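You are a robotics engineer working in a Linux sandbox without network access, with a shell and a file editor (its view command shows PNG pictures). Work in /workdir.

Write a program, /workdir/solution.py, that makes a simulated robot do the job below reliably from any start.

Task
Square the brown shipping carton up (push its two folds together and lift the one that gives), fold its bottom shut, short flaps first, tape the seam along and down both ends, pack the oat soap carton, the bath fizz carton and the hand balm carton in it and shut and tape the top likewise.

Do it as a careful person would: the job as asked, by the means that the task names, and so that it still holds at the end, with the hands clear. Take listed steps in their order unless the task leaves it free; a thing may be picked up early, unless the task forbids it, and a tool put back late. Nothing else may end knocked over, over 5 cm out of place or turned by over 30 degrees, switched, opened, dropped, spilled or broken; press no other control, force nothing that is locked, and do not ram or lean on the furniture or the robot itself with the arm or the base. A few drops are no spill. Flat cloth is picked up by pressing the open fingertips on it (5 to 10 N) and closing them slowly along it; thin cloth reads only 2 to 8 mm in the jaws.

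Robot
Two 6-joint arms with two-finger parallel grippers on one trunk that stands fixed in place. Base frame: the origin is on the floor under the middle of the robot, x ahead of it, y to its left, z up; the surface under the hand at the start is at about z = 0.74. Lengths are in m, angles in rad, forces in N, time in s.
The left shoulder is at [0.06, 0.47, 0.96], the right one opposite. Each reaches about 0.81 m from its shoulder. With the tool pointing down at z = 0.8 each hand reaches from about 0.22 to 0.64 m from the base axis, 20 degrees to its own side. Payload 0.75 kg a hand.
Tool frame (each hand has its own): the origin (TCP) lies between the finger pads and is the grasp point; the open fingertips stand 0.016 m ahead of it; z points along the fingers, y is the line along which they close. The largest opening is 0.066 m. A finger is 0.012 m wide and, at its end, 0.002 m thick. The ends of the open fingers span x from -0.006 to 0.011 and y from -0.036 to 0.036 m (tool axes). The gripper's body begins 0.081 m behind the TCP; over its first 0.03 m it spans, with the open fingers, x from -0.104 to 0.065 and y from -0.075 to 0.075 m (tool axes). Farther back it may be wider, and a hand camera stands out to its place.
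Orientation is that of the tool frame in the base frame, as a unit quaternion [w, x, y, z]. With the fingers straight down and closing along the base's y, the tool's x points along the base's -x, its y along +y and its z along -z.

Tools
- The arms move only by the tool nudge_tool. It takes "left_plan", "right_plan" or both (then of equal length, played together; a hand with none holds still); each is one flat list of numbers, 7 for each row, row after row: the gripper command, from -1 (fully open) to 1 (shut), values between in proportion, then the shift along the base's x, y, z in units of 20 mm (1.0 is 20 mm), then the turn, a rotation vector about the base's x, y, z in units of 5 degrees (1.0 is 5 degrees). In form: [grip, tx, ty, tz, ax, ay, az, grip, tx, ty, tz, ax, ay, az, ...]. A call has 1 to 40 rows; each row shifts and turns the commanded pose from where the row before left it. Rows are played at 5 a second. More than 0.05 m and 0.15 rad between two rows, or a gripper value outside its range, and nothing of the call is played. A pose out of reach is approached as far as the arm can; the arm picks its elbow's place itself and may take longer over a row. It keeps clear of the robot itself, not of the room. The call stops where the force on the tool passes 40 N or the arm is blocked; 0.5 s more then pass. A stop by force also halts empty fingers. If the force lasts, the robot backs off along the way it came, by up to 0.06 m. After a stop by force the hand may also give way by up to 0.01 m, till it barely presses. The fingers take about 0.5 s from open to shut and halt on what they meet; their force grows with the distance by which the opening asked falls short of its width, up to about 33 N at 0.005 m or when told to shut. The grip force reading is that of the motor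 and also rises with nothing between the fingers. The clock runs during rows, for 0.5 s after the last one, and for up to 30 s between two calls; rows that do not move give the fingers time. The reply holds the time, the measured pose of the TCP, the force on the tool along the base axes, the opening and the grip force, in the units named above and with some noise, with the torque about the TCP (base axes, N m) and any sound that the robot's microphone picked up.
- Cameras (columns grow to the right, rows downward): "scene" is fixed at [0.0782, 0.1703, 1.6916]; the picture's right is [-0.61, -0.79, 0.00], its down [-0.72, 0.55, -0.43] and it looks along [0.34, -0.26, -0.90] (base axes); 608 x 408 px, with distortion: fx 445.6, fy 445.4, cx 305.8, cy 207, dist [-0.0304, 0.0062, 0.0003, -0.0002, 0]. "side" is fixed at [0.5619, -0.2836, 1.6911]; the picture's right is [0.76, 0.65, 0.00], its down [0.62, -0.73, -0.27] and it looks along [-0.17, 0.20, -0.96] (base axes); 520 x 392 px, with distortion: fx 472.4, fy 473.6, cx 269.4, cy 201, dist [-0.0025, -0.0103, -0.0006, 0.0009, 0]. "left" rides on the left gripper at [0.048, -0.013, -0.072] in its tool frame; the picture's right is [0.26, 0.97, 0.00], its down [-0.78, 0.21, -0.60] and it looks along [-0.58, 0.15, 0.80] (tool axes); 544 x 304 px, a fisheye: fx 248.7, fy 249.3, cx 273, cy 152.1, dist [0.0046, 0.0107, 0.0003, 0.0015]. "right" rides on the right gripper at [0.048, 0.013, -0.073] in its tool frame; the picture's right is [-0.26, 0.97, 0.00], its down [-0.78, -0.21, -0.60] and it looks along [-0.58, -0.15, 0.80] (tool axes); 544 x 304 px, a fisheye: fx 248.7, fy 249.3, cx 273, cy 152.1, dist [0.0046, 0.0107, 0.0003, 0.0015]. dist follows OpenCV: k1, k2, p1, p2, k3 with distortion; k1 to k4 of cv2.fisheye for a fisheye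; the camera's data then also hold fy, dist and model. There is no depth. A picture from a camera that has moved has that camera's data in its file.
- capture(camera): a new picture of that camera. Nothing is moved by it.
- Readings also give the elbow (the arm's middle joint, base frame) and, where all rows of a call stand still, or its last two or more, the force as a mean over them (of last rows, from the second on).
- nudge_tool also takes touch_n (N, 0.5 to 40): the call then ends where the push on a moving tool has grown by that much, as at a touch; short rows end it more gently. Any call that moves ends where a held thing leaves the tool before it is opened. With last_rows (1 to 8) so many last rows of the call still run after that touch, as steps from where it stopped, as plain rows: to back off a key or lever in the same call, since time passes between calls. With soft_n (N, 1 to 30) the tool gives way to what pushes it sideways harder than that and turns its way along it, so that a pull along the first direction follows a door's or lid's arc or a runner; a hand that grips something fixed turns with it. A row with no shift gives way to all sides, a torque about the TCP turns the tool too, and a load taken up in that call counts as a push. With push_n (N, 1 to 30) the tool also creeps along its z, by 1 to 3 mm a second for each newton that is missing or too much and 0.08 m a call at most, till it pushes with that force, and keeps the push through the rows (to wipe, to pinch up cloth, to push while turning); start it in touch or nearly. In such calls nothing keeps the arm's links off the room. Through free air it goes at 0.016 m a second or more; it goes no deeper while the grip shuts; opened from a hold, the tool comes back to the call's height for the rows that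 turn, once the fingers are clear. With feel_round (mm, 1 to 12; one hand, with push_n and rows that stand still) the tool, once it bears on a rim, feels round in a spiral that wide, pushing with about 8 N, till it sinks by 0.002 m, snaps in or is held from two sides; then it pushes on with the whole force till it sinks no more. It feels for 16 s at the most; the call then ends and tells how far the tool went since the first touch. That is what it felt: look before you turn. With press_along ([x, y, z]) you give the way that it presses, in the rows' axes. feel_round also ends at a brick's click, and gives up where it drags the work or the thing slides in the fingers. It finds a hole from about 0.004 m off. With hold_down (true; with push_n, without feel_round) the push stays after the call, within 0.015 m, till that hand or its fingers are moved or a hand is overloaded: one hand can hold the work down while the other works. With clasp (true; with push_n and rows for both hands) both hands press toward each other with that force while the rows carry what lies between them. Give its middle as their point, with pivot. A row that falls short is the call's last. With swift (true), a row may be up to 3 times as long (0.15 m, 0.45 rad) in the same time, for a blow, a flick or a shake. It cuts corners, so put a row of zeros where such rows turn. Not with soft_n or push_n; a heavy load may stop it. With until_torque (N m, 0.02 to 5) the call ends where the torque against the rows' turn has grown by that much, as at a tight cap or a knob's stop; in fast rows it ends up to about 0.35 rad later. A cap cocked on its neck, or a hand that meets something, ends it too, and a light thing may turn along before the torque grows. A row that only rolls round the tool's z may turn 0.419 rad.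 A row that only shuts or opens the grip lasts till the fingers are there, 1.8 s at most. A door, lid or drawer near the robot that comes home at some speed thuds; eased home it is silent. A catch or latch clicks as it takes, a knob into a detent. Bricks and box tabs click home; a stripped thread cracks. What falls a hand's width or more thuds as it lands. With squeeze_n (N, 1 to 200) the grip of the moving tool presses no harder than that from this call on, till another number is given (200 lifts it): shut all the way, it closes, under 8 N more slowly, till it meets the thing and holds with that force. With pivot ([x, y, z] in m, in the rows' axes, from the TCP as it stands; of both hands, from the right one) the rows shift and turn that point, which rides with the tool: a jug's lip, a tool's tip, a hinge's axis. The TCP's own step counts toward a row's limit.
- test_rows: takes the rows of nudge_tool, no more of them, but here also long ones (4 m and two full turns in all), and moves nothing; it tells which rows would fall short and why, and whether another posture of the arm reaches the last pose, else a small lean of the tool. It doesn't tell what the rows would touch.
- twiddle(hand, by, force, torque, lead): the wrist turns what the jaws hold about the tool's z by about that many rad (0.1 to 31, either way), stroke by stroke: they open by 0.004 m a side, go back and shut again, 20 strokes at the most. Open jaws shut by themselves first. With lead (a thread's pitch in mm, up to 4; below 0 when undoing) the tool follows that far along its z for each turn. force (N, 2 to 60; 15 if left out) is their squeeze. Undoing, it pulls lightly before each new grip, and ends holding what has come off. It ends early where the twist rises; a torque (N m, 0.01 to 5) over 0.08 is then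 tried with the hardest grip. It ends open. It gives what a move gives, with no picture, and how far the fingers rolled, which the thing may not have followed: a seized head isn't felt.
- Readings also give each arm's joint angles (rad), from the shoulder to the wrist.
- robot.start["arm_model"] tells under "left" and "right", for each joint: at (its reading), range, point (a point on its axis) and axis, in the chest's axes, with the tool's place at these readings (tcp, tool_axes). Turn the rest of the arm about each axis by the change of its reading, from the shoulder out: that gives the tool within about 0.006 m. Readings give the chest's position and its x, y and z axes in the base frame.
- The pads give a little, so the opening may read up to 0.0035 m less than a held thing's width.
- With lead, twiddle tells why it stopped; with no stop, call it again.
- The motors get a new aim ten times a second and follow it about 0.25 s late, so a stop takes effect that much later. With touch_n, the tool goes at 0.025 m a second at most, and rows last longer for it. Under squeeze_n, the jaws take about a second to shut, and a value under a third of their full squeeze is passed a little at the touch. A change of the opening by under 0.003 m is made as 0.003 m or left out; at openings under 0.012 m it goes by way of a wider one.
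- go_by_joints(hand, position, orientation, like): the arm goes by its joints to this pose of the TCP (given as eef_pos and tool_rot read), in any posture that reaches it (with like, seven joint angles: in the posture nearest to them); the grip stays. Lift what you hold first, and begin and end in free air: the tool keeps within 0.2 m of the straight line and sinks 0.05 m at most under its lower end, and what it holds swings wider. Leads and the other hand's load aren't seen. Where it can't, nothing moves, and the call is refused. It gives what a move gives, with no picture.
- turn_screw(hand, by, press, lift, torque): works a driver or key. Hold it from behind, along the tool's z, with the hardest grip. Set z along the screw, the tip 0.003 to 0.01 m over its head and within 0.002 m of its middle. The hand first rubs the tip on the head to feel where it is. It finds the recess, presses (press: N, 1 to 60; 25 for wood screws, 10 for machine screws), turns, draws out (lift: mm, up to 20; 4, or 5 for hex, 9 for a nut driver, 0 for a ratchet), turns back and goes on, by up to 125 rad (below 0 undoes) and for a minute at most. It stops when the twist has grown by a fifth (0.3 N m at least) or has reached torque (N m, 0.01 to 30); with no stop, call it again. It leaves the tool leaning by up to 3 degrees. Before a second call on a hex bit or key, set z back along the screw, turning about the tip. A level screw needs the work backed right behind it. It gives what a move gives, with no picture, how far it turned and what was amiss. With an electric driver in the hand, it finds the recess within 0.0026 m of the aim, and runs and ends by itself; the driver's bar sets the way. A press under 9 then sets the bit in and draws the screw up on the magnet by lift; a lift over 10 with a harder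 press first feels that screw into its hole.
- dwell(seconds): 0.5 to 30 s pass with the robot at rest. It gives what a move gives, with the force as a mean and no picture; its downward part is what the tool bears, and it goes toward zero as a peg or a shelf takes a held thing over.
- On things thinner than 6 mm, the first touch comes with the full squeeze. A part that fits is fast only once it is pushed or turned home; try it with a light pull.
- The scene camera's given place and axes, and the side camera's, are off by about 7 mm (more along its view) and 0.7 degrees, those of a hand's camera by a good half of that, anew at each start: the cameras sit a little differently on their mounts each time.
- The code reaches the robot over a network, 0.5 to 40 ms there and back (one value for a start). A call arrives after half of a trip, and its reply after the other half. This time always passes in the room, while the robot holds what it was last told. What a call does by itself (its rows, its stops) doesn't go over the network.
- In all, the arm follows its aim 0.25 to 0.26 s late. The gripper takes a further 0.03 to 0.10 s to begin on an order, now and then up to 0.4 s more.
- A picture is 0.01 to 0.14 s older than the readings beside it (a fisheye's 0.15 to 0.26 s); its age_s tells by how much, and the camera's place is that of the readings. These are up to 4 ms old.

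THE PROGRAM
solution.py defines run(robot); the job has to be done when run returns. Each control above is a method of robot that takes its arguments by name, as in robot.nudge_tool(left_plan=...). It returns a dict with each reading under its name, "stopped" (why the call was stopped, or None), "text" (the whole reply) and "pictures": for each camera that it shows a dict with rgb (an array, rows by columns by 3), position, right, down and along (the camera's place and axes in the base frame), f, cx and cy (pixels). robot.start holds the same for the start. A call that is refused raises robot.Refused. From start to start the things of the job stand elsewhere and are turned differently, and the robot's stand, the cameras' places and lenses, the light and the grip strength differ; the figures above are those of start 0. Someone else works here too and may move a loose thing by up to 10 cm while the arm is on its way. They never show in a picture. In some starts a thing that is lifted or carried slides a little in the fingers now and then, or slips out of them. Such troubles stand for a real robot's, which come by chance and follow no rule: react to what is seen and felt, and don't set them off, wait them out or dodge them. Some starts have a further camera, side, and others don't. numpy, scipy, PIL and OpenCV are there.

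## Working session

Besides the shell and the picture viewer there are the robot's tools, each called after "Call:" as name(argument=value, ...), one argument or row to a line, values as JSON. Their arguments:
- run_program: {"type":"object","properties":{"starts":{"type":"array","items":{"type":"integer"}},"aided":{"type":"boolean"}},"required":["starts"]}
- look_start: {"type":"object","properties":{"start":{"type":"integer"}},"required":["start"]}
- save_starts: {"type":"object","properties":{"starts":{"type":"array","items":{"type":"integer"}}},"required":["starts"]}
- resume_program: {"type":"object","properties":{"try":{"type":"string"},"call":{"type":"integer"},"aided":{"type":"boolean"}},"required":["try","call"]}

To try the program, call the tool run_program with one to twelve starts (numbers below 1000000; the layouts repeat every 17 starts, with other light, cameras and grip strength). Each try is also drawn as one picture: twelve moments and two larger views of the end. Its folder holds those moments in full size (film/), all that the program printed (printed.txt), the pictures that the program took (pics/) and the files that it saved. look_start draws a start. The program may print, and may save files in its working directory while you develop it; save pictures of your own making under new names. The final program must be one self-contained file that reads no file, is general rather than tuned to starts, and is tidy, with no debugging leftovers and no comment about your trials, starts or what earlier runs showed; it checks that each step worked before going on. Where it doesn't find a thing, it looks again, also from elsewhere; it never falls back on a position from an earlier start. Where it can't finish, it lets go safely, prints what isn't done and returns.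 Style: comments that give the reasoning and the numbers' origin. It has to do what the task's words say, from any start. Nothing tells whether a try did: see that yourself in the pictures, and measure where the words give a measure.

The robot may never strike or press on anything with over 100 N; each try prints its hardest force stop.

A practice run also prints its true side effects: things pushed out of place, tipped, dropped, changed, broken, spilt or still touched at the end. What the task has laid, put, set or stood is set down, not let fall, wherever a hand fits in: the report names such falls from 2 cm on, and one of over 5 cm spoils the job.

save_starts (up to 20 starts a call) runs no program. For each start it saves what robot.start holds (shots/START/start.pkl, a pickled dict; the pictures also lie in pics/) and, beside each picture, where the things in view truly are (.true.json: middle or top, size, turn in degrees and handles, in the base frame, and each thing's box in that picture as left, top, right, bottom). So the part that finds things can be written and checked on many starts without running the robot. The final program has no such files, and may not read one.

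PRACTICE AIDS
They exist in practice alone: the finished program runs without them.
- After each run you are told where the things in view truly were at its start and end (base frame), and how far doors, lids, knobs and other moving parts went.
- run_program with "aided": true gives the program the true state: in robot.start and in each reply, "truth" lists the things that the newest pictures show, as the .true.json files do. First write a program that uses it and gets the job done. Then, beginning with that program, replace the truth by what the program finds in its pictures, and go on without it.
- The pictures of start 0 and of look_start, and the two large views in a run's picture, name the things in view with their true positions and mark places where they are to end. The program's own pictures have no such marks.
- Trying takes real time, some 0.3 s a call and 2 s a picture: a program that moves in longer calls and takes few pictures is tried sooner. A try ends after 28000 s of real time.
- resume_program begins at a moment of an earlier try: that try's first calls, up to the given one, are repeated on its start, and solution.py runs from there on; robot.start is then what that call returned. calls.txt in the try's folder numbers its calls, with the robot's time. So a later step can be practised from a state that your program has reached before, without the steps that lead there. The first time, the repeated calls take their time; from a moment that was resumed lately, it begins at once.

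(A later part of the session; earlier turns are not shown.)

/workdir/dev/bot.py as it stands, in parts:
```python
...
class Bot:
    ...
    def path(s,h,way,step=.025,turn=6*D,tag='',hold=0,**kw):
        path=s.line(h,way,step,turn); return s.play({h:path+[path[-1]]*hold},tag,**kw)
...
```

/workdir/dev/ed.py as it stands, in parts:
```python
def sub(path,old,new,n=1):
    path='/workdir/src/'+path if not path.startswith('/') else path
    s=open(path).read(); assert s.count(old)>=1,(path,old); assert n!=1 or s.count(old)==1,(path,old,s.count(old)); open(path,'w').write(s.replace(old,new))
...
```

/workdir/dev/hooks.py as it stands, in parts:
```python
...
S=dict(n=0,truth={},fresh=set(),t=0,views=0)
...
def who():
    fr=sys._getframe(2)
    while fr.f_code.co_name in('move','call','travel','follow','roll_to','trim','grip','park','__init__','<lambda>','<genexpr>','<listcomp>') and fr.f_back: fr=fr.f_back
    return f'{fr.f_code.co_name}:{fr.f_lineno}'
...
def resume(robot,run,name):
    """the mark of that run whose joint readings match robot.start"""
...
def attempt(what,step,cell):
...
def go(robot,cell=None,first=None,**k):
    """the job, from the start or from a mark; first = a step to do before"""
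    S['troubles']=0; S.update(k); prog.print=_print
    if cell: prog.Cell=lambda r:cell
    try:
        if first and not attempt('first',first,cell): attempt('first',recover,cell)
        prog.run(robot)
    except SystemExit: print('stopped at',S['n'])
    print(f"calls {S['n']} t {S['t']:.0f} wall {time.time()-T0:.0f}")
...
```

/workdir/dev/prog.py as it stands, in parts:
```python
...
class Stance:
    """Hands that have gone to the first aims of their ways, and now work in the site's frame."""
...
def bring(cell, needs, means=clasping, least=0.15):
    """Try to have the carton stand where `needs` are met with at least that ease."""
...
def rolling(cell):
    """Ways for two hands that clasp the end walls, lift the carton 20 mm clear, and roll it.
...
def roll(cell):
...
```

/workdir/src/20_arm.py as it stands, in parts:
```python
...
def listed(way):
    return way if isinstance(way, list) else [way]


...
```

```bash
cd /workdir && for s in 3 4 5 6 7 9 10 11 12 14 16; do echo "== $s"; grep -n "find \(upright\|on its side\|bottom up\)" runs/067_start$s/log.txt | awk '{print $3,$4,$5}' | uniq -c | tr '\n' ';' ; echo; done; W=200 ./st 067_start6 360 420
```

```text
== 3
      1 bottom up n2;      1 bottom up n4;      1 bottom up n6;      1 bottom up n4;      6 bottom up n2;      7 bottom up n4;      5 bottom up n2;      1 bottom up n4;      1 on its side;      1 upright n4 (0.12,);      2 bottom up n2;     12 upright n2 (0.06,);
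== 4
      6 bottom up n2;      7 bottom up n4;      7 bottom up n2;      1 bottom up n4;      1 bottom up n6;     10 upright n2 (0.06,);      7 upright n4 (0.12,);
== 5
      4 bottom up n2;      7 bottom up n4;      9 bottom up n2;      1 upright n2 (0.06,);      1 upright n4 (0.12,);      1 upright n6 (0.2,);      1 bottom up n4;      1 on its side;      1 upright n4 (0.12,);      1 on its side;      1 upright n2 (0.06,);      1 upright n4 (0.12,);      1 upright n6 (0.2,);      2 on its side;      1 upright n4 (0.12,);      2 upright n2 (0.06,);      5 upright n3 (0.2,);      1 upright n2 (0.06,);
== 6
      7 bottom up n2;      1 upright n2 (0.06,);      1 upright n4 (0.12,);      1 upright n6 (0.2,);      1 bottom up n4;      1 on its side;      1 upright n4 (0.12,);      1 upright n2 (0.06,);      1 upright n4 (0.12,);      1 upright n6 (0.2,);      2 on its side;      1 upright n4 (0.12,);      1 upright n2 (0.06,);      1 upright n4 (0.12,);      1 upright n6 (0.2,);      2 on its side;      1 upright n4 (0.12,);      2 on its side;      1 upright n6 (0.2,);      1 upright n2 (0.06,);      1 upright n4 (0.12,);      1 upright n6 (0.2,);      2 on its side;      1 upright n4 (0.12,);      1 on its side;      1 upright n2 (0.06,);
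== 7
      6 bottom up n2;      1 bottom up n4;      1 bottom up n2;      9 upright n2 (0.06,);
== 9
      7 bottom up n2;      7 bottom up n4;      4 bottom up n2;      3 upright n2 (0.06,);      5 upright n4 (0.12,);      5 upright n3 (0.12,);      5 upright n4 (0.12,);
== 10
      6 bottom up n2;      8 upright n2 (0.06,);
== 11
      1 bottom up n4;      6 bottom up n2;      1 upright n2 (0.06,);      1 upright n4 (0.12,);      1 upright n6 (0.2,);      1 bottom up n4;      1 on its side;      1 upright n4 (0.12,);      1 on its side;      1 upright n2 (0.06,);      1 upright n4 (0.12,);      1 upright n6 (0.2,);      2 on its side;      1 upright n4 (0.12,);      1 on its side;      1 upright n2 (0.06,);      1 upright n4 (0.12,);      1 upright n6 (0.2,);      2 on its side;      1 upright n4 (0.12,);      1 upright n2 (0.06,);      1 upright n4 (0.12,);      1 upright n6 (0.2,);
== 12
      7 bottom up n2;      1 upright n2 (0.06,);      1 upright n4 (0.12,);      7 upright n2 (0.06,);     22 upright n4 (0.12,);
== 14
      6 bottom up n2;      8 upright n2 (0.06,);      7 upright n4 (0.12,);
== 16
      1 bottom up n2;      1 bottom up n4;      1 bottom up n6;      1 bottom up n4;      4 bottom up n2;
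   find bottom up n2 (0.06,) found 0.69 at [378 -256] -81.1 off [2 4] -0.6 truth [-1 -4] -0.1 h-0.8 skew 3.1 flaps [90 90 92 90] 0.2s
   confirm bottom up found 0.64 off [3.4 3.1] -0.0 truth [3 -0] -0.2
#370 nu carry:1416 t546 l[0.361 -0.132 0.832] e[-1 -0 1][0 -0 -0] F[-1 2 2] w0 | r[0.402 -0.384 0.831] e[0 2 -0][-0 -0 0] F[1 -1 0] w0 
#371 nu carry:1417 t547 l[0.361 -0.133 0.831] e[-2 -1 -1][-0 -0 -0] F[-1 3 1] w0 | r[0.401 -0.386 0.830] e[-1 0 -1][0 0 0] F[-1 1 2] w0 
#372 nu carry:1417 t548 l[0.366 -0.130 0.831] e[3 1 -0][-0 0 0] F[0 -1 -0] w0 | r[0.401 -0.386 0.831] e[-1 -0 -1][0 0 0] F[2 -0 -1] w0 
#373 nu carry:1418 t551 l[0.367 -0.145 0.830] e[3 1 2][-0 0 0] F[-3 10 2] w0 | r[0.398 -0.370 0.828] e[-1 0 -1][0 1 0] F[2 -8 -0] w0 
#374 nu carry:1421 t552 l[0.365 -0.143 0.836] e[0 3 -13][1 1 -0] F[2 2 -3] w0 | r[0.397 -0.368 0.847] e[-2 3 -2][0 1 1] F[2 -6 -2] w0 
#375 nu carry:1423 t553 l[0.366 -0.143 0.850] e[1 3 1][1 1 0] F[2 3 -4] w0 
#376 nu carry:1421 t556 l[0.366 -0.144 0.875] e[1 2 -1][1 1 0] F[2 4 -3] w0 | r[0.397 -0.370 0.875] e[-2 1 -1][0 0 1] F[3 -7 -3] w0 
#377 nu carry:1421 t558 l[0.366 -0.144 0.880] e[1 2 1][1 1 0] F[2 3 -3] w0 | r[0.397 -0.370 0.879] e[-2 1 1][0 1 0] F[0 -6 -1] w0 
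#378 nu carry:1421 t566 l[0.361 -0.146 0.881] e[-4 0 1][1 1 -0] F[0 3 -2] w0 | r[0.400 -0.370 0.881] e[0 1 2][-0 -1 1] F[-0 -6 1] w0 
#379 nu carry:1426 t568 l[0.368 -0.146 0.836] e[3 -0 4][-1 0 -0] F[-3 9 3] w0 | r[0.401 -0.372 0.834] e[1 -1 2][0 -0 -0] F[-0 -6 1] w0 
#380 nu carry:1427 t572 l[0.360 -0.095 0.922] e[3 2 -10][0 1 0] F[1 -3 -2] w0 | r[0.408 -0.423 0.931] e[1 -3 -1][0 0 -0] F[-1 0 -2] w0 
   find upright n2 (0.06,) found 0.21 at [344 -230] -98.4 off [-34 -33] -17.2 truth [-39 64] -20.4 h-0.3 skew -2.6 flaps [0 0 0 0] 0.3s
   find upright n4 (0.12,) found 0.22 at [402 -256] -75.4 off [1 20] 5.8 truth [-1 115] 2.6 h0.1 skew -0.2 flaps [0 0 0 0] 0.5s
   find upright n6 (0.2,) found 0.22 at [389 -259] -77.6 off [1 6] 3.6 truth [-1 101] 0.4 h-18.5 skew -0.8 flaps [0 0 0 0] 0.8s
PRINT Trouble while turning it over: cannot find the carton
#402 ca peek:47 t593   C[0.365, -0.265, 0.742] y-78 t0 bB90 bT0 bW90 fB90 lB92 lT0 lW90 rB93 rT-0 rW90 bath[0.393, 0.069, 0.768] y-120 t0 hand[0.465, 0.032, 0.765] y-120 t0 oat [0.33, 0.123, 0.764] y-
STEP turning it over recover wall 600s
#403 nu back_off:2149 t596 l[0.306 -0.081 0.974] e[1 0 -6][1 0 0] F[1 -0 -1] w66 | r[0.332 -0.348 1.022] e[-0 -1 1][-0 0 0] F[-0 1 -1] w66 
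   find bottom up n4 (0.12,) found 0.36 at [391 -252] -75.1 off [-5 10] 6.1 truth [-8 -49] 2.9 h-7.7 skew -2.8 flaps [90 90 92 90] 0.3s
   find on its side n4 (0.12,) found 0.66 at [434 -248] -78.2 off [-2 53] 3.0 truth [-2 148] -0.2 h1.8 skew 0.2 flaps [0 0 0 0] 0.5s
   find upright n4 (0.12,) found 0.23 at [384 -258] -78.6 off [0 2] 2.6 truth [-3 97] -0.6 h-5.4 skew -1.3 flaps [0 0 0 0] 0.5s
#416 ca peek:47 t606   C[0.365, -0.265, 0.742] y-78 t0 bB90 bT0 bW90 fB90 lB92 lT0 lW90 rB93 rT-0 rW90 bath[0.393, 0.069, 0.768] y-120 t0 hand[0.465, 0.032, 0.765] y-120 t0 oat [0.33, 0.123, 0.764] y-
STEP turning it over roll wall 614s
```

```bash
cd /workdir && for s in 5 6 11; do echo "== $s"; grep "MARK\|^STEP\|PRINT" runs/067_start$s/log.txt | cut -c1-90 | tr '\n' '|' ; echo; done; for s in 3 4 7 10 14 12 9; do echo "== $s"; awk '/STEP turning it over roll/{f=1} /STEP packing/{f=0} f' runs/067_start$s/log.txt | grep "carry:142[136]\|find " | tail -8 | cut -c1-170; done
```

```text
== 5
STEP finding the things take_stock wall 0s|MARK 69 call 69|STEP squaring the carton up square wall 80s|MARK 138 call 138|STEP standing it on its top roll wall 178s|MARK 167 call 167|STEP closing its bottom close wall 212s|MARK 217 call 217|MARK 253 call 253|MARK 282 call 282|PRINT While taping: the right hand does not bear on what it should|PRINT While taping: the left hand does not bear on what it should|PRINT While taping: the right hand does not bear on what it should|PRINT Trouble while closing its bottom: the tape was not heard to be cut|MARK 344 call 344|STEP closing its bottom recover wall 510s|MARK 385 call 385|STEP closing its bottom close wall 562s|PRINT The tape does not cover the seam and both ends.|MARK 461 call 461|MARK 497 call 497|MARK 542 call 542|MARK 578 call 578|STEP closing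 its bottom close wall 866s|MARK 585 call 585|STEP turning it over roll wall 871s|PRINT Trouble while turning it over: cannot find the carton|MARK 757 call 757|STEP turning it over recover wall 1063s|MARK 771 call 771|STEP turning it over roll wall 1073s|PRINT Trouble while turning it over: cannot find the carton|MARK 835 call 835|STEP turning it over recover wall 1149s|MARK 849 call 849|STEP turning it over roll wall 1160s|MARK 878 call 878|STEP packing the oat soap carton pack wall 1197s|MARK 930 call 930|STEP packing the oat soap carton pack wall 1250s|PRINT Trouble while packing the oat soap carton: the fingers missed the oat soap carton|MARK 948 call 948|STEP packing the oat soap carton recover wall 1266s|MARK 961 call 961|STEP packing the oat soap carton pack wall 1282s|PRINT Trouble while packing the oat soap carton: the hands have no room there|MARK 996 call 996|
== 6
STEP finding the things take_stock wall 0s|MARK 69 call 69|STEP squaring the carton up square wall 92s|MARK 104 call 104|STEP standing it on its top roll wall 148s|MARK 133 call 133|STEP closing its bottom close wall 182s|MARK 183 call 183|MARK 216 call 216|MARK 241 call 241|MARK 280 call 280|MARK 306 call 306|STEP closing its bottom close wall 475s|MARK 314 call 314|STEP turning it over roll wall 481s|PRINT Trouble while turning it over: cannot find the carton|MARK 402 call 402|STEP turning it over recover wall 600s|MARK 416 call 416|STEP turning it over roll wall 614s|PRINT Trouble while turning it over: cannot find the carton|MARK 458 call 458|STEP turning it over recover wall 668s|MARK 473 call 473|STEP turning it over roll wall 684s|PRINT Trouble while turning it over: cannot find the carton|MARK 514 call 514|STEP turning it over recover wall 735s|MARK 534 call 534|STEP turning it over roll wall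 755s|PRINT Trouble while turning it over: cannot find the carton|MARK 574 call 574|STEP turning it over recover wall 806s|MARK 588 call 588|STEP turning it over roll wall 820s|MARK 640 call 640|STEP packing the oat soap carton pack wall 883s|PRINT Trouble while packing the oat soap carton: stopped in row 14 (right hand): the force|MARK 670 call 670|
== 11
STEP finding the things take_stock wall 0s|MARK 69 call 69|STEP squaring the carton up square wall 74s|PRINT Trouble while squaring the carton up: the hands have no room there|MARK 259 call 259|STEP squaring the carton up recover wall 475s|MARK 273 call 273|STEP squaring the carton up square wall 490s|MARK 386 call 386|STEP standing it on its top roll wall 684s|MARK 467 call 467|STEP closing its bottom close wall 783s|MARK 517 call 517|MARK 554 call 554|MARK 573 call 573|MARK 613 call 613|MARK 651 call 651|STEP closing its bottom close wall 1054s|MARK 659 call 659|STEP turning it over roll wall 1059s|PRINT Trouble while turning it over: cannot find the carton|MARK 730 call 730|STEP turning it over recover wall 1149s|MARK 745 call 745|STEP turning it over roll wall 1161s|PRINT Trouble while turning it over: cannot find the carton|MARK 814 call 814|STEP turning it over recover wall 1237s|MARK 828 call 828|STEP turning it over roll wall 1248s|PRINT Trouble while turning it over: cannot find the carton|MARK 895 call 895|STEP turning it over recover wall 1326s|MARK 909 call 909|STEP turning it over roll wall 1337s|PRINT Trouble while turning it over: cannot find the carton|MARK 956 call 956|
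== 3
   find bottom up n2 (0.06,) found 0.58 at [318 -52] -90.3 off [1 2] -0.2 truth [4 -1] 0.7 h-0.9 skew 3.9 flaps [90 90 90 90] 0.1s
#860 nu carry:1421 t1216 l[0.320 0.061 0.844] e[-3 0 -4][0 0 -0] F[1 5 -4] w0 | r[0.317 -0.167 0.848] e[-2 -1 -1][-0 0 0] F[-0 -6 -3] w0 
#861 nu carry:1423 t1217 l[0.320 0.061 0.848] e[-3 0 -1][0 0 -0] F[1 6 -3] w0 
#862 nu carry:1421 t1219 l[0.321 0.062 0.876] e[-2 1 -0][0 0 -0] F[2 5 -2] w0 | r[0.317 -0.167 0.876] e[-2 -0 0][-0 -0 0] F[2 -6 -2] w0 
#863 nu carry:1421 t1222 l[0.323 0.062 0.877] e[-0 1 -1][1 1 0] F[2 6 -3] w0 | r[0.316 -0.166 0.878] e[-3 0 -0][-0 0 0] F[-1 -7 -2] w0 
#864 nu carry:1421 t1229 l[0.321 0.062 0.879] e[-2 0 -0][0 1 -0] F[2 7 -3] w0 | r[0.320 -0.167 0.883] e[1 -0 3][0 -1 0] F[-1 -7 0] w0 
#865 nu carry:1426 t1232 l[0.321 0.061 0.832] e[-2 -0 -0][0 0 -1] F[-2 9 2] w0 | r[0.322 -0.168 0.835] e[3 -1 3][0 -1 0] F[0 -8 2] w0 
   find upright n2 (0.06,) found 0.76 at [325 -53] -89.5 off [0 4] 1.4 truth [4 0] 1.5 h-0.5 skew -1.8 flaps [0 0 0 0] 0.2s
== 4
   find bottom up n6 (0.2,) found 0.62 at [404 -177] -72.9 off [2 -1] 0.6 truth [0 -3] 0.1 h-2.2 skew 1.5 flaps [90 90 90 90] 0.5s
#845 nu carry:1421 t1247 l[0.371 -0.067 0.843] e[1 2 -5][0 1 0] F[1 4 -3] w0 | r[0.436 -0.285 0.848] e[-1 0 -1][-0 0 0] F[4 -6 -3] w0 
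#846 nu carry:1423 t1248 l[0.372 -0.067 0.849] e[1 1 1][0 1 0] F[1 4 -3] w0 
#847 nu carry:1421 t1250 l[0.373 -0.067 0.877] e[3 2 1][1 1 0] F[-0 4 -3] w0 | r[0.437 -0.286 0.876] e[-0 -0 0][0 0 -0] F[3 -7 -3] w0 
#848 nu carry:1421 t1253 l[0.374 -0.066 0.880] e[3 2 2][0 1 0] F[0 6 -3] w0 | r[0.437 -0.286 0.881] e[0 -1 3][0 0 0] F[1 -7 -1] w0 
#849 nu carry:1421 t1260 l[0.368 -0.068 0.877] e[-2 0 -2][1 1 -0] F[-2 6 -3] w0 | r[0.439 -0.285 0.883] e[1 0 4][0 -1 0] F[2 -7 -0] w0 
#850 nu carry:1426 t1263 l[0.368 -0.070 0.835] e[-2 -2 3][-0 0 -1] F[-3 9 2] w0 | r[0.441 -0.286 0.837] e[3 -1 5][0 -1 -0] F[0 -9 3] w0 
   find upright n2 (0.06,) found 0.73 at [406 -177] -72.6 off [0 2] 0.2 truth [-1 -2] 0.4 h-1.5 skew -1.1 flaps [0 0 0 0] 0.2s
== 7
#403 nu carry:1421 t593 l[0.344 -0.077 0.839] e[-2 1 -9][1 0 0] F[1 5 -3] w0 | r[0.367 -0.303 0.846] e[-1 1 -3][-0 0 0] F[2 -6 -3] w0 
#404 nu carry:1423 t594 l[0.345 -0.077 0.848] e[-1 1 -1][1 0 0] F[0 6 -5] w0 
#405 nu carry:1421 t597 l[0.345 -0.077 0.875] e[-1 1 -1][1 0 -0] F[2 5 -3] w0 | r[0.366 -0.304 0.873] e[-2 1 -3][-0 1 0] F[1 -8 -3] w0 
#406 nu carry:1423 t598 r[0.366 -0.304 0.875] e[-2 1 -1][-0 1 0] F[2 -8 -3] w0 
#407 nu carry:1421 t601 l[0.347 -0.076 0.880] e[1 2 1][1 0 0] F[1 5 -3] w0 | r[0.366 -0.304 0.880] e[-2 1 2][-0 1 0] F[2 -8 -3] w0 
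#408 nu carry:1421 t608 l[0.344 -0.077 0.879] e[-2 1 -1][1 1 -0] F[1 6 -4] w0 | r[0.368 -0.304 0.882] e[-0 1 3][0 -0 0] F[-1 -6 1] w0 
#409 nu carry:1426 t611 l[0.345 -0.078 0.833] e[-2 -0 1][-0 0 -0] F[-4 11 2] w0 | r[0.368 -0.305 0.832] e[0 -0 -0][-0 -0 -0] F[-2 -8 6] w0 
   find upright n2 (0.06,) found 0.78 at [360 -192] -84.2 off [1 3] 0.4 truth [3 -0] 0.8 h-1.2 skew -1.5 flaps [0 0 0 0] 0.3s
== 10
   find bottom up n2 (0.06,) found 0.63 at [363 -156] -81.3 off [1 -0] 0.6 truth [5 -2] -0.3 h0.4 skew -1.5 flaps [89 87 91 90] 0.5s
#383 nu carry:1421 t564 l[0.341 -0.045 0.839] e[-4 -1 -10][1 0 -0] F[0 6 -4] w0 | r[0.382 -0.268 0.845] e[-1 0 -3][-0 0 0] F[3 -8 -2] w0 
#384 nu carry:1423 t565 l[0.341 -0.045 0.848] e[-5 -1 -0][1 0 -0] F[0 6 -3] w0 | r[0.382 -0.268 0.848] e[-1 0 -0][-0 0 0] F[4 -7 -3] w0 
#385 nu carry:1421 t568 l[0.343 -0.044 0.877] e[-3 -1 1][1 0 -0] F[-0 5 -2] w0 | r[0.383 -0.268 0.876] e[-0 -0 0][-0 0 -0] F[4 -8 -2] w0 
#386 nu carry:1421 t570 l[0.344 -0.043 0.879] e[-2 1 1][1 0 0] F[-1 7 -3] w0 | r[0.382 -0.268 0.879] e[-1 -0 0][-0 1 0] F[3 -8 -3] w0 
#387 nu carry:1421 t578 l[0.350 -0.043 0.892] e[4 1 12][-0 -0 1] F[-3 9 1] w0 | r[0.382 -0.267 0.878] e[-1 1 -1][-0 1 0] F[2 -7 -3] w0 
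#388 nu carry:1426 t580 l[0.350 -0.042 0.835] e[4 2 3][-0 -0 1] F[-3 10 4] w0 | r[0.382 -0.267 0.832] e[-1 1 -0][-0 -0 0] F[-2 -8 5] w0 
   find upright n2 (0.06,) found 0.73 at [371 -155] -81.3 off [1 6] -0.7 truth [6 -0] -0.3 h-1.2 skew -0.8 flaps [0 0 0 0] 0.3s
== 14
   find bottom up n2 (0.06,) found 0.59 at [338 -244] -84.2 off [-2 -3] 1.2 truth [2 -2] 0.8 h-1.2 skew 0.8 flaps [90 95 91 90] 0.2s
#490 nu carry:1421 t691 l[0.328 -0.130 0.837] e[-4 1 -12][1 -0 -0] F[1 4 -4] w0 | r[0.350 -0.356 0.846] e[-1 1 -3][0 0 0] F[2 -7 -3] w0 
#491 nu carry:1423 t692 l[0.328 -0.130 0.849] e[-4 0 0][1 0 -0] F[1 5 -3] w0 
#492 nu carry:1421 t694 l[0.330 -0.129 0.876] e[-2 1 -0][1 0 -0] F[1 4 -3] w0 | r[0.349 -0.356 0.873] e[-2 1 -3][0 1 0] F[2 -7 -2] w0 
#493 nu carry:1421 t697 l[0.330 -0.129 0.879] e[-2 1 1][1 -0 -0] F[2 5 -2] w0 | r[0.350 -0.357 0.877] e[-2 1 -1][0 0 0] F[3 -9 -2] w0 
#494 nu carry:1421 t704 l[0.328 -0.129 0.883] e[-4 1 3][1 0 -0] F[-1 7 -2] w0 | r[0.350 -0.356 0.879] e[-1 2 -1][-0 0 0] F[1 -7 -1] w0 
#495 nu carry:1426 t707 l[0.332 -0.129 0.833] e[0 1 1][0 -0 0] F[-2 12 2] w0 | r[0.351 -0.356 0.832] e[-0 1 0][0 -0 0] F[-3 -8 5] w0 
   find upright n2 (0.06,) found 0.76 at [344 -243] -84.8 off [-1 3] 0.3 truth [4 -2] 0.2 h-1.7 skew -2.0 flaps [0 0 0 0] 0.3s
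== 12
#430 nu carry:1421 t631 l[0.350 -0.121 0.839] e[2 1 -10][1 1 0] F[2 3 -4] w0 | r[0.376 -0.346 0.847] e[-1 2 -1][0 0 0] F[2 -7 -3] w0 
#431 nu carry:1423 t632 l[0.351 -0.121 0.849] e[3 1 0][1 1 0] F[2 4 -4] w0 
#432 nu carry:1421 t634 l[0.352 -0.121 0.876] e[3 1 -0][1 0 0] F[2 4 -3] w0 | r[0.375 -0.347 0.874] e[-1 1 -2][0 -0 0] F[1 -7 -2] w0 
#433 nu carry:1421 t637 l[0.351 -0.121 0.878] e[3 1 -0][1 1 0] F[-0 5 -2] w0 | r[0.376 -0.347 0.877] e[-0 1 -1][0 -0 0] F[1 -7 -2] w0 
#434 nu carry:1421 t644 l[0.347 -0.122 0.880] e[-1 -0 0][1 1 -0] F[-0 3 -3] w0 | r[0.377 -0.347 0.879] e[1 1 -0][0 -1 0] F[-1 -5 0] w0 
#435 nu carry:1426 t647 l[0.351 -0.127 0.849] e[3 -4 17][-2 -0 -0] F[-4 14 10] w0 | r[0.380 -0.351 0.834] e[4 -3 2][1 -1 -1] F[-0 -7 5] w0 
   find upright n2 (0.06,) found 0.40 at [348 -217] -54.8 off [-20 -12] 28.0 truth [-31 78] 35.2 h-0.1 skew -6.1 flaps [0 0 0 0] 0.3s
   find upright n4 (0.12,) found 0.72 at [274 -248] -89.2 off [2 -90] -6.3 truth [0 4] 0.8 h-2.2 skew -1.8 flaps [0 0 0 0] 0.7s
== 9
   find bottom up n2 (0.06,) found 0.63 at [325 -228] -91.5 off [-0 1] -1.5 truth [-1 4] 0.5 h0.3 skew -1.1 flaps [90 90 90 90] 0.2s
#656 nu carry:1421 t945 l[0.329 -0.114 0.834] e[-1 2 -14][1 0 0] F[2 6 -4] w0 | r[0.327 -0.342 0.849] e[1 2 0][0 0 -0] F[1 -8 -2] w0 
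#657 nu carry:1423 t946 l[0.329 -0.114 0.849] e[-0 2 1][1 0 0] F[2 7 -3] w0 
#658 nu carry:1421 t949 l[0.330 -0.114 0.876] e[0 1 0][1 0 0] F[1 7 -3] w0 | r[0.327 -0.343 0.877] e[1 1 1][0 0 -0] F[1 -10 -2] w0 
#659 nu carry:1421 t951 l[0.330 -0.113 0.877] e[0 2 -2][1 0 0] F[0 9 -4] w0 | r[0.327 -0.342 0.881] e[1 1 2][0 -0 -0] F[2 -10 -1] w0 
#660 nu carry:1421 t958 l[0.335 -0.116 0.894] e[5 -0 14][-0 -0 1] F[-0 10 1] w0 | r[0.328 -0.344 0.879] e[1 -1 0][-0 -0 -0] F[1 -9 -2] w0 
#661 nu carry:1426 t961 l[0.336 -0.117 0.835] e[6 -1 3][-0 0 1] F[-2 11 4] w0 | r[0.328 -0.345 0.833] e[2 -2 1][-0 -0 -0] F[-1 -10 0] w0 
   find upright n2 (0.06,) found 0.69 at [335 -231] -91.7 off [2 7] -0.8 truth [0 4] 0.3 h-1.9 skew -2.0 flaps [0 0 0 0] 0.3s
```

```bash
cd /workdir && cat >> dev/hooks.py <<'EOF'
_sm=Stance.move
def _split(s,ways,**k):
    n=max(len(listed(w)) for w in ways.values())
    if not S.get('split') or n<2 or not any(sys._getframe(i).f_code.co_name in S['split'] for i in (1,2)): return _sm(s,ways,**k)
    for i in range(n): _sm(s,{a:listed(w)[i] for a,w in ways.items()},**{**k,'rest':k.get('rest',1) if i==n-1 else 0})
Stance.move=_split
EOF
sed -i "s/in('move','call',/in('move','_split','call',/" dev/hooks.py
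cat > solution.py <<'EOF'
import sys; sys.path.insert(0,'/workdir/dev')
from hooks import *
def run(robot):
    cell=resume(robot,'067','*')
    def first(cell):
        needs=rolling(cell); bring(cell,needs)
        S.update(watch=['carry'],split=['carry'])
        roll(cell)
    go(robot,cell,first=first,stop=lambda w,n,c:n!='first',patience=0)
EOF
ls runs | tail -15; grep -n "try\|Try" runs/067_start6/printed.txt | head
```

```text
065_start2
065_start5
066_start0
067_start1
067_start10
067_start11
067_start12
067_start14
067_start16
067_start3
067_start4
067_start5
067_start6
067_start7
067_start9
```

Call:
resume_program(
  try="067_start6",
  call=314,
  aided=true,
)

```text
start 6: the program crashed; ended at 578 s after 85 calls; force stops 0; side effects: none; picture: runs/068_start6/film.png
truly, at the start (base frame, m): brown shipping carton middle [0.362, -0.246, 0.742], turned -79.0 degrees; oat soap carton middle [0.33, 0.123, 0.764], turned -120.0 degrees; brown shipping carton inside top [0.318, -0.255, 0.818], turned -79.0 degrees; bath fizz carton middle [0.393, 0.069, 0.768], turned -120.0 degrees; hand balm carton middle [0.465, 0.032, 0.765], turned -120.0 degrees; green work board middle [0.394, 0.074, 0.744], turned -120.0 degrees; brown shipping carton back wall middle [0.391, -0.393, 0.751], turned to 178.0 degrees (shut 90.0, open 0.0); brown shipping carton back top flap middle [0.478, -0.376, 0.751], turned to 0.0 degrees (shut 90.0, open 0.0); brown shipping carton left wall middle [0.355, -0.211, 0.748], turned to 2.0 degrees (shut 90.0, open 0.0); brown shipping carton right wall middle [0.398, -0.428, 0.744], turned to 2.0 degrees (shut 90.0, open 0.0); brown shipping carton right top flap middle [0.481, -0.411, 0.744], turned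 to -0.0 degrees (shut 90.0, open 0.0); brown shipping carton left bottom flap middle [0.272, -0.228, 0.748], turned to 0.0 degrees (shut 90.0, open 0.0); brown shipping carton left top flap middle [0.438, -0.195, 0.748], turned to 0.0 degrees (shut 90.0, open 0.0); brown shipping carton back bottom flap middle [0.304, -0.41, 0.751], turned to 0.0 degrees (shut 90.0, open 0.0); carton leaflet middle [0.665, -0.308, 0.873], turned -90.0 degrees; brown shipping carton right bottom flap middle [0.315, -0.444, 0.744], turned to -0.0 degrees (shut 90.0, open 0.0)
truly, at the end (base frame, m): brown shipping carton middle [0.475, -0.24, 0.792], turned -78.0 degrees; oat soap carton middle [0.33, 0.123, 0.764], turned -120.0 degrees; brown shipping carton inside top [0.4, -0.255, 0.748], turned -78.0 degrees; bath fizz carton middle [0.393, 0.069, 0.768], turned -120.0 degrees; hand balm carton middle [0.465, 0.032, 0.765], turned -120.0 degrees; brown shipping carton right top flap middle [0.423, -0.365, 0.877], turned to -0.0 degrees (shut 90.0, open 0.0); brown shipping carton left top flap middle [0.377, -0.146, 0.877], turned to 0.0 degrees (shut 90.0, open 0.0); brown shipping carton back top flap middle [0.325, -0.271, 0.881], turned to 0.5 degrees (shut 90.0, open 0.0); brown shipping carton right wall middle [0.422, -0.365, 0.792], turned to 89.7 degrees (shut 90.0, open 0.0); brown shipping carton front top flap middle [0.475, -0.24, 0.881], turned to 0.8 degrees (shut 90.0, open 0.0); brown shipping carton left wall middle [0.377, -0.146, 0.792], turned to 89.7 degrees (shut 90.0, open 0.0); carton leaflet middle [0.665, -0.308, 0.873], turned -90.0 degrees; brown shipping carton back wall middle [0.325, -0.271, 0.792], turned to 90.3 degrees (shut 90.0, open 0.0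); brown shipping carton left bottom flap middle [0.385, -0.183, 0.747], turned to 92.3 degrees (shut 90.0, open 0.0); red tape gun middle [0.521, -0.655, 0.769], turned 2.0 degrees; brown shipping carton back bottom flap middle [0.362, -0.264, 0.742], turned to 90.5 degrees (shut 90.0, open 0.0)
truly, parts that move: brown shipping carton back wall turns from 90 (shut) to 0 (open) degrees: 178 at the start, 45 to 178 on the way, 90.3 at the end; brown shipping carton back top flap turns from 90 (shut) to 0 (open) degrees: 0 at the start, -2.4 to 5.6 on the way, 0.5 at the end; brown shipping carton left wall turns from 90 (shut) to 0 (open) degrees: 2 at the start, 2 to 135 on the way, 89.7 at the end; brown shipping carton right wall turns from 90 (shut) to 0 (open) degrees: 2 at the start, 2 to 135 on the way, 89.7 at the end; brown shipping carton right top flap turns from 90 (shut) to 0 (open) degrees: -0 at the start, -0 to -0 on the way, -0 at the end; brown shipping carton left bottom flap turns from 90 (shut) to 0 (open) degrees: 0 at the start, 0 to 156.8 on the way, 92.3 at the end; brown shipping carton left top flap turns from 90 (shut) to 0 (open) degrees: 0 at the start, 0 to 0 on the way, 0 at the end; brown shipping carton back bottom flap turns from 90 (shut) to 0 (open) degrees: 0 at the start, 0 to 90.7 on the way, 90.5 at the end
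Traceback (most recent call last):
  File "solution.py", line 9, in run
    go(robot,cell,first=first,stop=lambda w,n,c:n!='first',patience=0)
    ~~^^^^^^^^^^^^^^^^^^^^^^^^^^^^^^^^^^^^^^^^^^^^^^^^^^^^^^^^^^^^^^^^
  File "/workdir/dev/hooks.py", line 118, in go
    if first and not attempt('first',first,cell): attempt('first',recover,cell)
                     ~~~~~~~^^^^^^^^^^^^^^^^^^^^
  File "/workdir/dev/hooks.py", line 109, in attempt
    peek(cell); mark(f"{S['n']}",cell)
                ~~~~^^^^^^^^^^^^^^^^^^
  File "/workdir/dev/hooks.py", line 48, in mark
    def mark(name,obj): log(f"MARK {name} call {S['n']}"); pickle.dump((obj,{k:v for k,v in S.items() if k in('n','truth','fresh','t')}),open(f'mark_{name}.pk','wb'))
                                                           ~~~~~~~~~~~^^^^^^^^^^^^^^^^^^^^^^^^^^^^^^^^^^^^^^^^^^^^^^^^^^^^^^^^^^^^^^^^^^^^^^^^^^^^^^^^^^^^^^^^^^^^^^^^
_pickle.PicklingError: Can't pickle <class 'prog.Cell'>: it's not the same object as prog.Cell
```

```bash
cd /workdir && python - <<'EOF'
import sys; sys.path.insert(0,'dev')
from ed import *
sub('dev/hooks.py',"    if cell: prog.Cell=lambda r:cell\n    try:\n        if first and not attempt('first',first,cell): attempt('first',recover,cell)\n",
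"    def once(r,C=prog.Cell): prog.Cell=C; return cell\n    try:\n        if first and not attempt('first',first,cell): attempt('first',recover,cell)\n        if cell: prog.Cell=once\n")
EOF
grep -n "once" dev/hooks.py | head -3; cat dev/ed.py; W=220 ./st 068 | grep -A200 "confirm" | grep "^   " | tail -45; ls runs/068_start6/s*.png | tr '\n' ' ' | cut -c1-600
```

```text
def sub(path,old,new,n=1):
    path='/workdir/src/'+path if not path.startswith('/') else path
    s=open(path).read(); assert s.count(old)>=1,(path,old); assert n!=1 or s.count(old)==1,(path,old,s.count(old)); open(path,'w').write(s.replace(old,new))
def between(path,a,b,new):
    """replace from the start of a up to the start of b"""
    path='/workdir/src/'+path if not path.startswith('/') else path
    s=open(path).read(); assert s.count(a)==1,(a,s.count(a)); i=s.index(a); j=s.index(b,i) if b else len(s); open(path,'w').write(s[:i]+new+s[j:])
   confirm bottom up found 0.46 off [2.1 1.2] 0.8 truth [-2 -0] -0.2
   find bottom up n2 (0.06,) found 0.71 at [372 -241] -77.7 off [-14 3] 3.3 truth [-0 -3] 0.3 h-1.5 skew -2.3 flaps [90 90 92 90] 0.2s
   confirm bottom up found 0.63 off [-1.5 -2.8] -0.4 truth [-2 -6] -0.2
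   find bottom up n2 (0.06,) found 0.66 at [388 -253] -77.9 off [2 4] 0.1 truth [-1 -4] 0.1 h-1.3 skew 2.8 flaps [90 90 92 90] 0.2s
   confirm bottom up found 0.61 off [3.1 3.0] -0.2 truth [2 -1] -0.0
      370 C [-2 1] 0 t90 R [130 0 -86] [-0 -2 1] L [-128 -1 -85] [-3 -1 1]
      372 C [-2 1] 0 t90 R [130 1 -86] [-2 -1 2] L [-128 -1 -86] [-2 -0 1]
      374 C [0 0] 0 t90 R [113 -1 -90] [9 1 2] L [-114 2 -88] [-11 -0 0]
      376 C [-3 -1] 0 t90 R [110 -2 -73] [7 2 -2] L [-117 0 -82] [-3 2 -4]
      378 C [-2 -1] 0 t90 R [110 -2 -68] [8 2 -3] L [-117 0 -68] [-3 2 -4]
      380 C [-1 29] 0 t120 R [112 -1 -39] [7 2 -2] L [-116 0 -41] [-3 1 -3]
      382 C [-2 73] 0 t151 R [112 -2 -36] [8 1 -2] L [-116 -0 -40] [-6 1 -3]
      384 C [-1 74] 0 t151 R [112 -2 -36] [7 -2 1] L [-116 -0 -39] [-6 1 -3]
      386 C [2 151] -1 t78 R [112 -1 -37] [5 -1 1] L [-116 -3 -38] [-4 0 -2]
      388 C [1 161] 0 t89 R [113 2 -86] [8 -2 2] L [-114 -3 -86] [-11 -1 1]
      390 C [2 162] 0 t90 R [165 0 11] [-1 1 -2] L [-166 2 7] [3 1 -2]
   find upright n2 (0.06,) found 0.71 at [397 -255] -77.7 off [0 5] 0.3 truth [-2 -3] 0.3 h-1.9 skew -0.4 flaps [0 0 0 0] 0.2s
runs/068_start6/s0370.png runs/068_start6/s0372.png runs/068_start6/s0374.png runs/068_start6/s0376.png runs/068_start6/s0378.png runs/068_start6/s0380.png runs/068_start6/s0382.png runs/068_start6/s0384.png runs/068_start6/s0386.png runs/068_start6/s0388.png runs/068_start6/s0390.png runs/068_start6/s0399.png Traceback (most recent call last):
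  File "<stdin>", line 3, in <module>
  File "/workdir/dev/ed.py", line 3, in sub
    s=open(path).read(); assert s.count(old)>=1,(path,old); assert n!=1 or s.count(old)==1,(path,old,s.count(old)); open(path,'w').write(s.replace(old,new))
      ~~~~^^^^^^
FileNotFoundError: [Errno 2] No such file or directory: '/workdir/src/dev/hooks.py'
```

```bash
cd /workdir && python - <<'EOF'
import sys; sys.path.insert(0,'dev')
from ed import *
sub('/workdir/dev/hooks.py',"    if cell: prog.Cell=lambda r:cell\n    try:\n        if first and not attempt('first',first,cell): attempt('first',recover,cell)\n",
"    def once(r,C=prog.Cell): prog.Cell=C; return cell\n    try:\n        if first and not attempt('first',first,cell): attempt('first',recover,cell)\n        if cell: prog.Cell=once\n")
sub('/workdir/dev/hooks.py',"for i in (1,2))","for i in (2,3))")
EOF
cat src/66_taping.py
```

```text
# ======================================================================================
# The tape gun. Gripped at the front of its handle, it swings down between the pads until
# the handle meets the hand's bracket. So it stands upright under a slanting hand.
# ======================================================================================

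def gun_grip(droop, along=0.0, across=0.0, deeper=0.0):
    """The gun's frame in the tool's axes, by its droop in degrees and its shift in the fingers."""
    R = Ry(-droop * DEG) @ Rx(np.pi)
    return Frame(-R @ vec(along - 0.185, HANDLE[1] + across, -0.017 - deeper), R)


FLAT, DROOP = 3, 49  # degrees: as the gun is picked up, and at the stop
HANGING = gun_grip(DROOP)
ROLL_RIMS = np.vstack([ring(0.054, ROLL + 0.026 * Z), ring(0.054, ROLL - 0.024 * Z)])
GUN_POINTS = np.vstack([*(block.skin() for block in gun_blocks(BASE)[1:]), ROLL_RIMS[:, 0]])


def at_the_gun(cell, site, hanging=(DROOP,)):
    """The way in the lying gun's frame, from above down to the grip. On the last part of it the
    gun's nose rests on the table and the gun turns in the fingers."""
    def aim(tilt, droop, up=0.0):
        hand = Frame(up * Z, Ry(tilt * DEG)) @ gun_grip(droop, *hanging[1:]).inverse()
        return Aim(hand.p, hand.R)

    turning = [aim(tilt, FLAT + (hanging[0] - FLAT) * (tilt / 28) ** 1.5, 0.0001 * tilt) for tilt in (28, 21, 14, 7, 0)]
    # From far out, the shoulder cannot lift it straight up: it is drawn in at the same time.
    inward = np.clip(length(site.p - cell.right.shoulder) - 0.6, 0, 0.1) * X
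    return Way(cell.right, [aim(28, hanging[0], 0.06).shifted(-inward), *turning], (0, 6, -6, 12, -12), touches=("tape gun",))


def spot_gun(cell):
    near, views = cell.things["tape gun"][0].frame.p, []
    for reach in 0.21, 0.3, 0.4, 0.5:
        for _ in range(2):
            views += cell.look(cell.right, near, 0.2 + 0.4 * reach, views)
        gun = find_gun(views, near, reach)
        if gun:
            return cell.note_gun(on_table(*gun.p[:2], gun.yaw, GUN_HEIGHT))
    raise Trouble("cannot find the tape gun")


def hold_gun(cell):
    """See how the gun sits in the hand, and from now on aim with its roller."""
    right, view = cell.right, View(cell, cell.right)
    shape = np.vstack([GUN_SHAPE, ROLL_RIMS])
    numbers, found, _ = max((fit(lambda *n: (view.hand @ gun_grip(*n)).world(shape), (DROOP, along, 0, 0), (4, 0.008, 0.001, 0.005),
                                 tones([view]), (16, 12, 8, 5, 3)) for along in (0, -0.012, 0.012)), key=lambda result: result[1])
    cell.hanging = numbers if found > 0.3 else (DROOP,)
    grip = gun_grip(*cell.hanging)
    right.contact, right.load, right.held = grip.p, (grip(*GUN_MIDDLE), GUN_WEIGHT), grip.world(GUN_POINTS)
    if found <= 0.3 or abs(numbers[0] - DROOP) > 10 or length(numbers[1:]) > 0.015:
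        raise Trouble("the tape gun does not sit well in the hand")
    return grip


def fetch_gun(cell):
    right = cell.right
    spot_gun(cell)
    way = at_the_gun(cell, cell.gun)
    grasp = way.aims[-1].but(gap=0.05)
    stance = Stance(cell, cell.gun, replace(way, aims=[grasp.shifted(0.09 * Z), *way.aims[::-1]]))
    still_there(View(cell, right), cell.gun, GUN_SHAPE, "tape gun")
    stance.move({right: grasp.shifted(0.04 * Z)}, rest=2)
    cell.trim(right)
    stance.move({right: grasp}, step=0.008, rest=2)
    cell.trim(right)
    cell.grip(right, 0, squeeze_n=16)  # half the full squeeze lets the gun's own weight turn it
    if not 0.015 < right.gap < 0.028:
        raise Trouble("the fingers missed the tape gun's handle")
    del cell.things["tape gun"]
    cell.home, cell.hanging = cell.home or cell.gun, (DROOP,)
    right.cargo, right.held, right.put_back = "tape gun", HANGING.world(GUN_POINTS), partial(return_gun, cell)
    stance.move({right: way.aims[::-1]}, step=0.008, rest=5)
    cell.grip(right, 0, squeeze_n=200)
    hold_gun(cell)


def return_gun(cell):
    """Lay the gun down where it belongs, and see that it lies there."""
    right, way = cell.right, at_the_gun(cell, cell.home, cell.hanging)
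    _, style, bend = cell.judge(way, cell.home)
    aims = [aim.within(cell.home, *style) for aim in way.aims]
    cell.travel({cell.left: parked(cell.left), right: (aims[0], bend)})
    cell.trim(right, tries=1)
    cell.move({right: aims[1:3]}, step=0.008, rest=0)
    right.contact, right.load = np.zeros(3), NO_LOAD
    cell.move({right: aims[3:]}, step=0.006, rest=2)
    cell.trim(right, only=Z)
    right.forget_held()
    cell.note_gun(cell.home)
    cell.grip(right, 0.05)
    cell.move({right: right.aim.shifted(0.09 * Z)}, step=0.012)
    spot_gun(cell)
    # Half of the 5 cm and 30 degrees that count as out of place, since the gun is used twice.
    if length(cell.gun(*GUN_MIDDLE) - cell.home(*GUN_MIDDLE)) < 0.024 and abs(wrapped(cell.gun.yaw - cell.home.yaw)) < 14 * DEG:
        cell.home = None


def tidy_gun(cell):
    fetch_gun(cell)
    return_gun(cell)


def roller_at(u, z, lean=0.0, push=(0, 0), grip=HANGING):
    """The aim that has the roller there, over the seam. The gun leans (degrees) toward -u."""
    hand = Frame(vec(u, 0, z), Ry((90 - lean) * DEG) @ Rx(90 * DEG)) @ grip.inverse()
    return Aim(hand.p, hand.R, 0.0, vec(push[0], 0, push[1]))


# On the far wall the gun leans so far that the roll clears the carton's edge. The blade meets
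# the tape at a lean of about 48 degrees.
LEANING = 54


def taping(cell):
    stages = ((0.17, -0.03, 0), (0.145, -0.05, 0), (0.126, 0.016, 0), (0, 0.016, 0), (-0.1, 0.016, 0), (-0.1, 0.016, 25),
              (-0.1, 0.016, LEANING), (-0.13, -0.05, LEANING), (-0.145, -0.055, 40), (-0.145, 0.03, 30))
    return Way(cell.right, [roller_at(*stage) for stage in stages],
               held=HANGING.world(GUN_POINTS), load=(HANGING(*GUN_MIDDLE), GUN_WEIGHT))


def run_tape(cell):
    """Roll the tape up one end wall, along the seam and down the other end wall, and cut it.

    It sticks only where the roller has pressed it with some 5 N. The left hand weighs the carton
    down against that, and steps aside once the first 60 mm of tape keep the flaps down.
    """
    left, right = cell.arms
    stance = Stance(cell, cell.carton.mouth, taping(cell))
    stance.styles[left] = 0, 0
    grip, wall, top = hold_gun(cell), END + ROLLER, CARD / 2 + ROLLER
    pressed = wall - 0.011  # where the roller reads when it presses, as the gun gives in the fingers

    def lead(arm, aims, exact=None, bearing=None, step=0.005):
        # Until it is cut, the tape ties the gun to the carton. So the stroke goes on after a
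        # hitch, and the pictures tell afterwards whether it has to be done again.
        try:
            stance.move({arm: aims}, step=step, turn=(2.5 if arm is right else 5) * DEG, rest=2)
            if exact is not None:
                cell.trim(arm, within=0.003, only=stance.site.R @ exact)
            if bearing is not None:
                cell.bear(arm, stance.site.R @ bearing)
        except Trouble as trouble:
            if right.held is None:
                raise
            print(f"While taping: {trouble}")
            return False
        return True

    def roll_to(*stages, **options):
        return lead(right, [roller_at(*stage, grip=grip) for stage in stages], **options)

    stance.move({right: roller_at(wall + 0.02, -0.052, grip=grip), left: ASTRIDE.but(push=-20 * Z)}, step=0.005, rest=2)
    cell.trim(right)
    roll_to((wall, -0.052), (pressed, -0.048, 0, (-4.8, 0)), bearing=X)
    roll_to((pressed, -0.04, 0, (-4.8, 2)), (pressed, -0.003, 0, (-4.5, 2)), exact=Z)
    # A roller that presses on a corner jumps off it to either side, so corners are taken lightly.
    # If it still slips back down the wall, it comes down farther in.
    for inset in 0.02, 0.035, 0.05:
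        roll_to((wall, top + 0.006, 0, (-2, 2)), exact=Z)
        roll_to((END - inset, top + 0.006, 0, (-1, 0)), exact=X)
        lead(left, ASTRIDE.but(push=-13 * Z))
        if roll_to((END - inset, top, 0, (-1, -8)), bearing=Z):
            break
    roll_to((0.045, top, 0, (-2, -8)), exact=X, bearing=Z)
    lead(left, [ASTRIDE, ASTRIDE.shifted(0.04 * Z)], step=0.01)
    left.bias = np.zeros(6)
    lead(left, ASIDE, step=0.015)
    for u in -0.02, -0.088:
        roll_to((u, top, 0, (-2, -8)), exact=X, bearing=Z)
    roll_to(*((-0.09, top, lean, (0, -7)) for lean in np.linspace(10, LEANING, 5)), bearing=Z)
    lead(left, [PINNING.shifted(0.01 * Z), PINNING, PINNING.but(push=-10 * Z)], bearing=Z, step=0.008)
    roll_to((0.002 - END, top, LEANING, (-1, -7)), exact=X)
    roll_to((-wall - 0.003, top - 0.003, LEANING, (-1, 0)), exact=X)
    lead(left, PINNING.but(push=-20 * Z))
    roll_to((-wall - 0.002, -0.008, LEANING, (0, -1)), exact=Z)
    roll_to((-pressed, -0.008, LEANING, (4.3, -1)), bearing=X)
    roll_to((-pressed, -0.041, LEANING, (4.3, -2)), exact=Z)
    # Raising the handle brings the blade down on the taut tape. Any lower on the wall, the
    # roll would meet the carton's edge first; in case it still does, the second try is higher.
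    cell.sounds = ""
    for z, lean in itertools.product((-0.043, -0.031), range(50, 28, -3)):
        roll_to((-pressed, z, lean, (3.5, -2)))
        if "snap" in cell.sounds:
            break
    roll_to((-wall, z, lean), (-0.145, -0.055, min(lean, 43)), (-0.145, 0.06, 30), step=0.012)
    lead(left, [PINNING, PINNING.shifted(0.05 * Z)], step=0.01)
    if "snap" not in cell.sounds:
        raise Trouble("the tape was not heard to be cut")


def tape_holds(cell):
    """Whether stuck tape, which is deep orange, covers the seam and 30 mm of both end walls."""
    mouth, views = cell.carton.mouth, []

    def shows(view, spot, normal):
        across = mouth.world(spot + np.outer((-0.008, 0, 0.008, -0.05, -0.042, 0.042, 0.05), Y))
        (warmth,), (valid,) = view.read(view.warmth, view.pixels(across)[None])
        return (unit(view.eye.p - across[1]) @ mouth.R @ normal > 0.15 and valid[:3].all() and valid[3:].any()
                and np.median(warmth[:3]) - np.median(warmth[3:][valid[3:]]) > 0.2)

    spots = [(vec(side * END, 0, -down), side * X) for side in (-1, 1) for down in (0.01, 0.02, 0.03)]
    spots += [(vec(u, 0, CARD / 2), Z) for u in np.linspace(-0.1, 0.1, 11)]
    for cone in 0.35, 0.6, 0.6:  # glare can bleach it from one side
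        for arm in cell.arms:
            views += cell.look(arm, mouth(arm.side * 0.07, 0, 0), 0.25, views, mouth.R @ vec(arm.side, 0, 1.1), cone)
        if all(any(shows(view, *spot) for view in views) for spot in spots):
            return True
    print("The tape does not cover the seam and both ends.")
    return False
```

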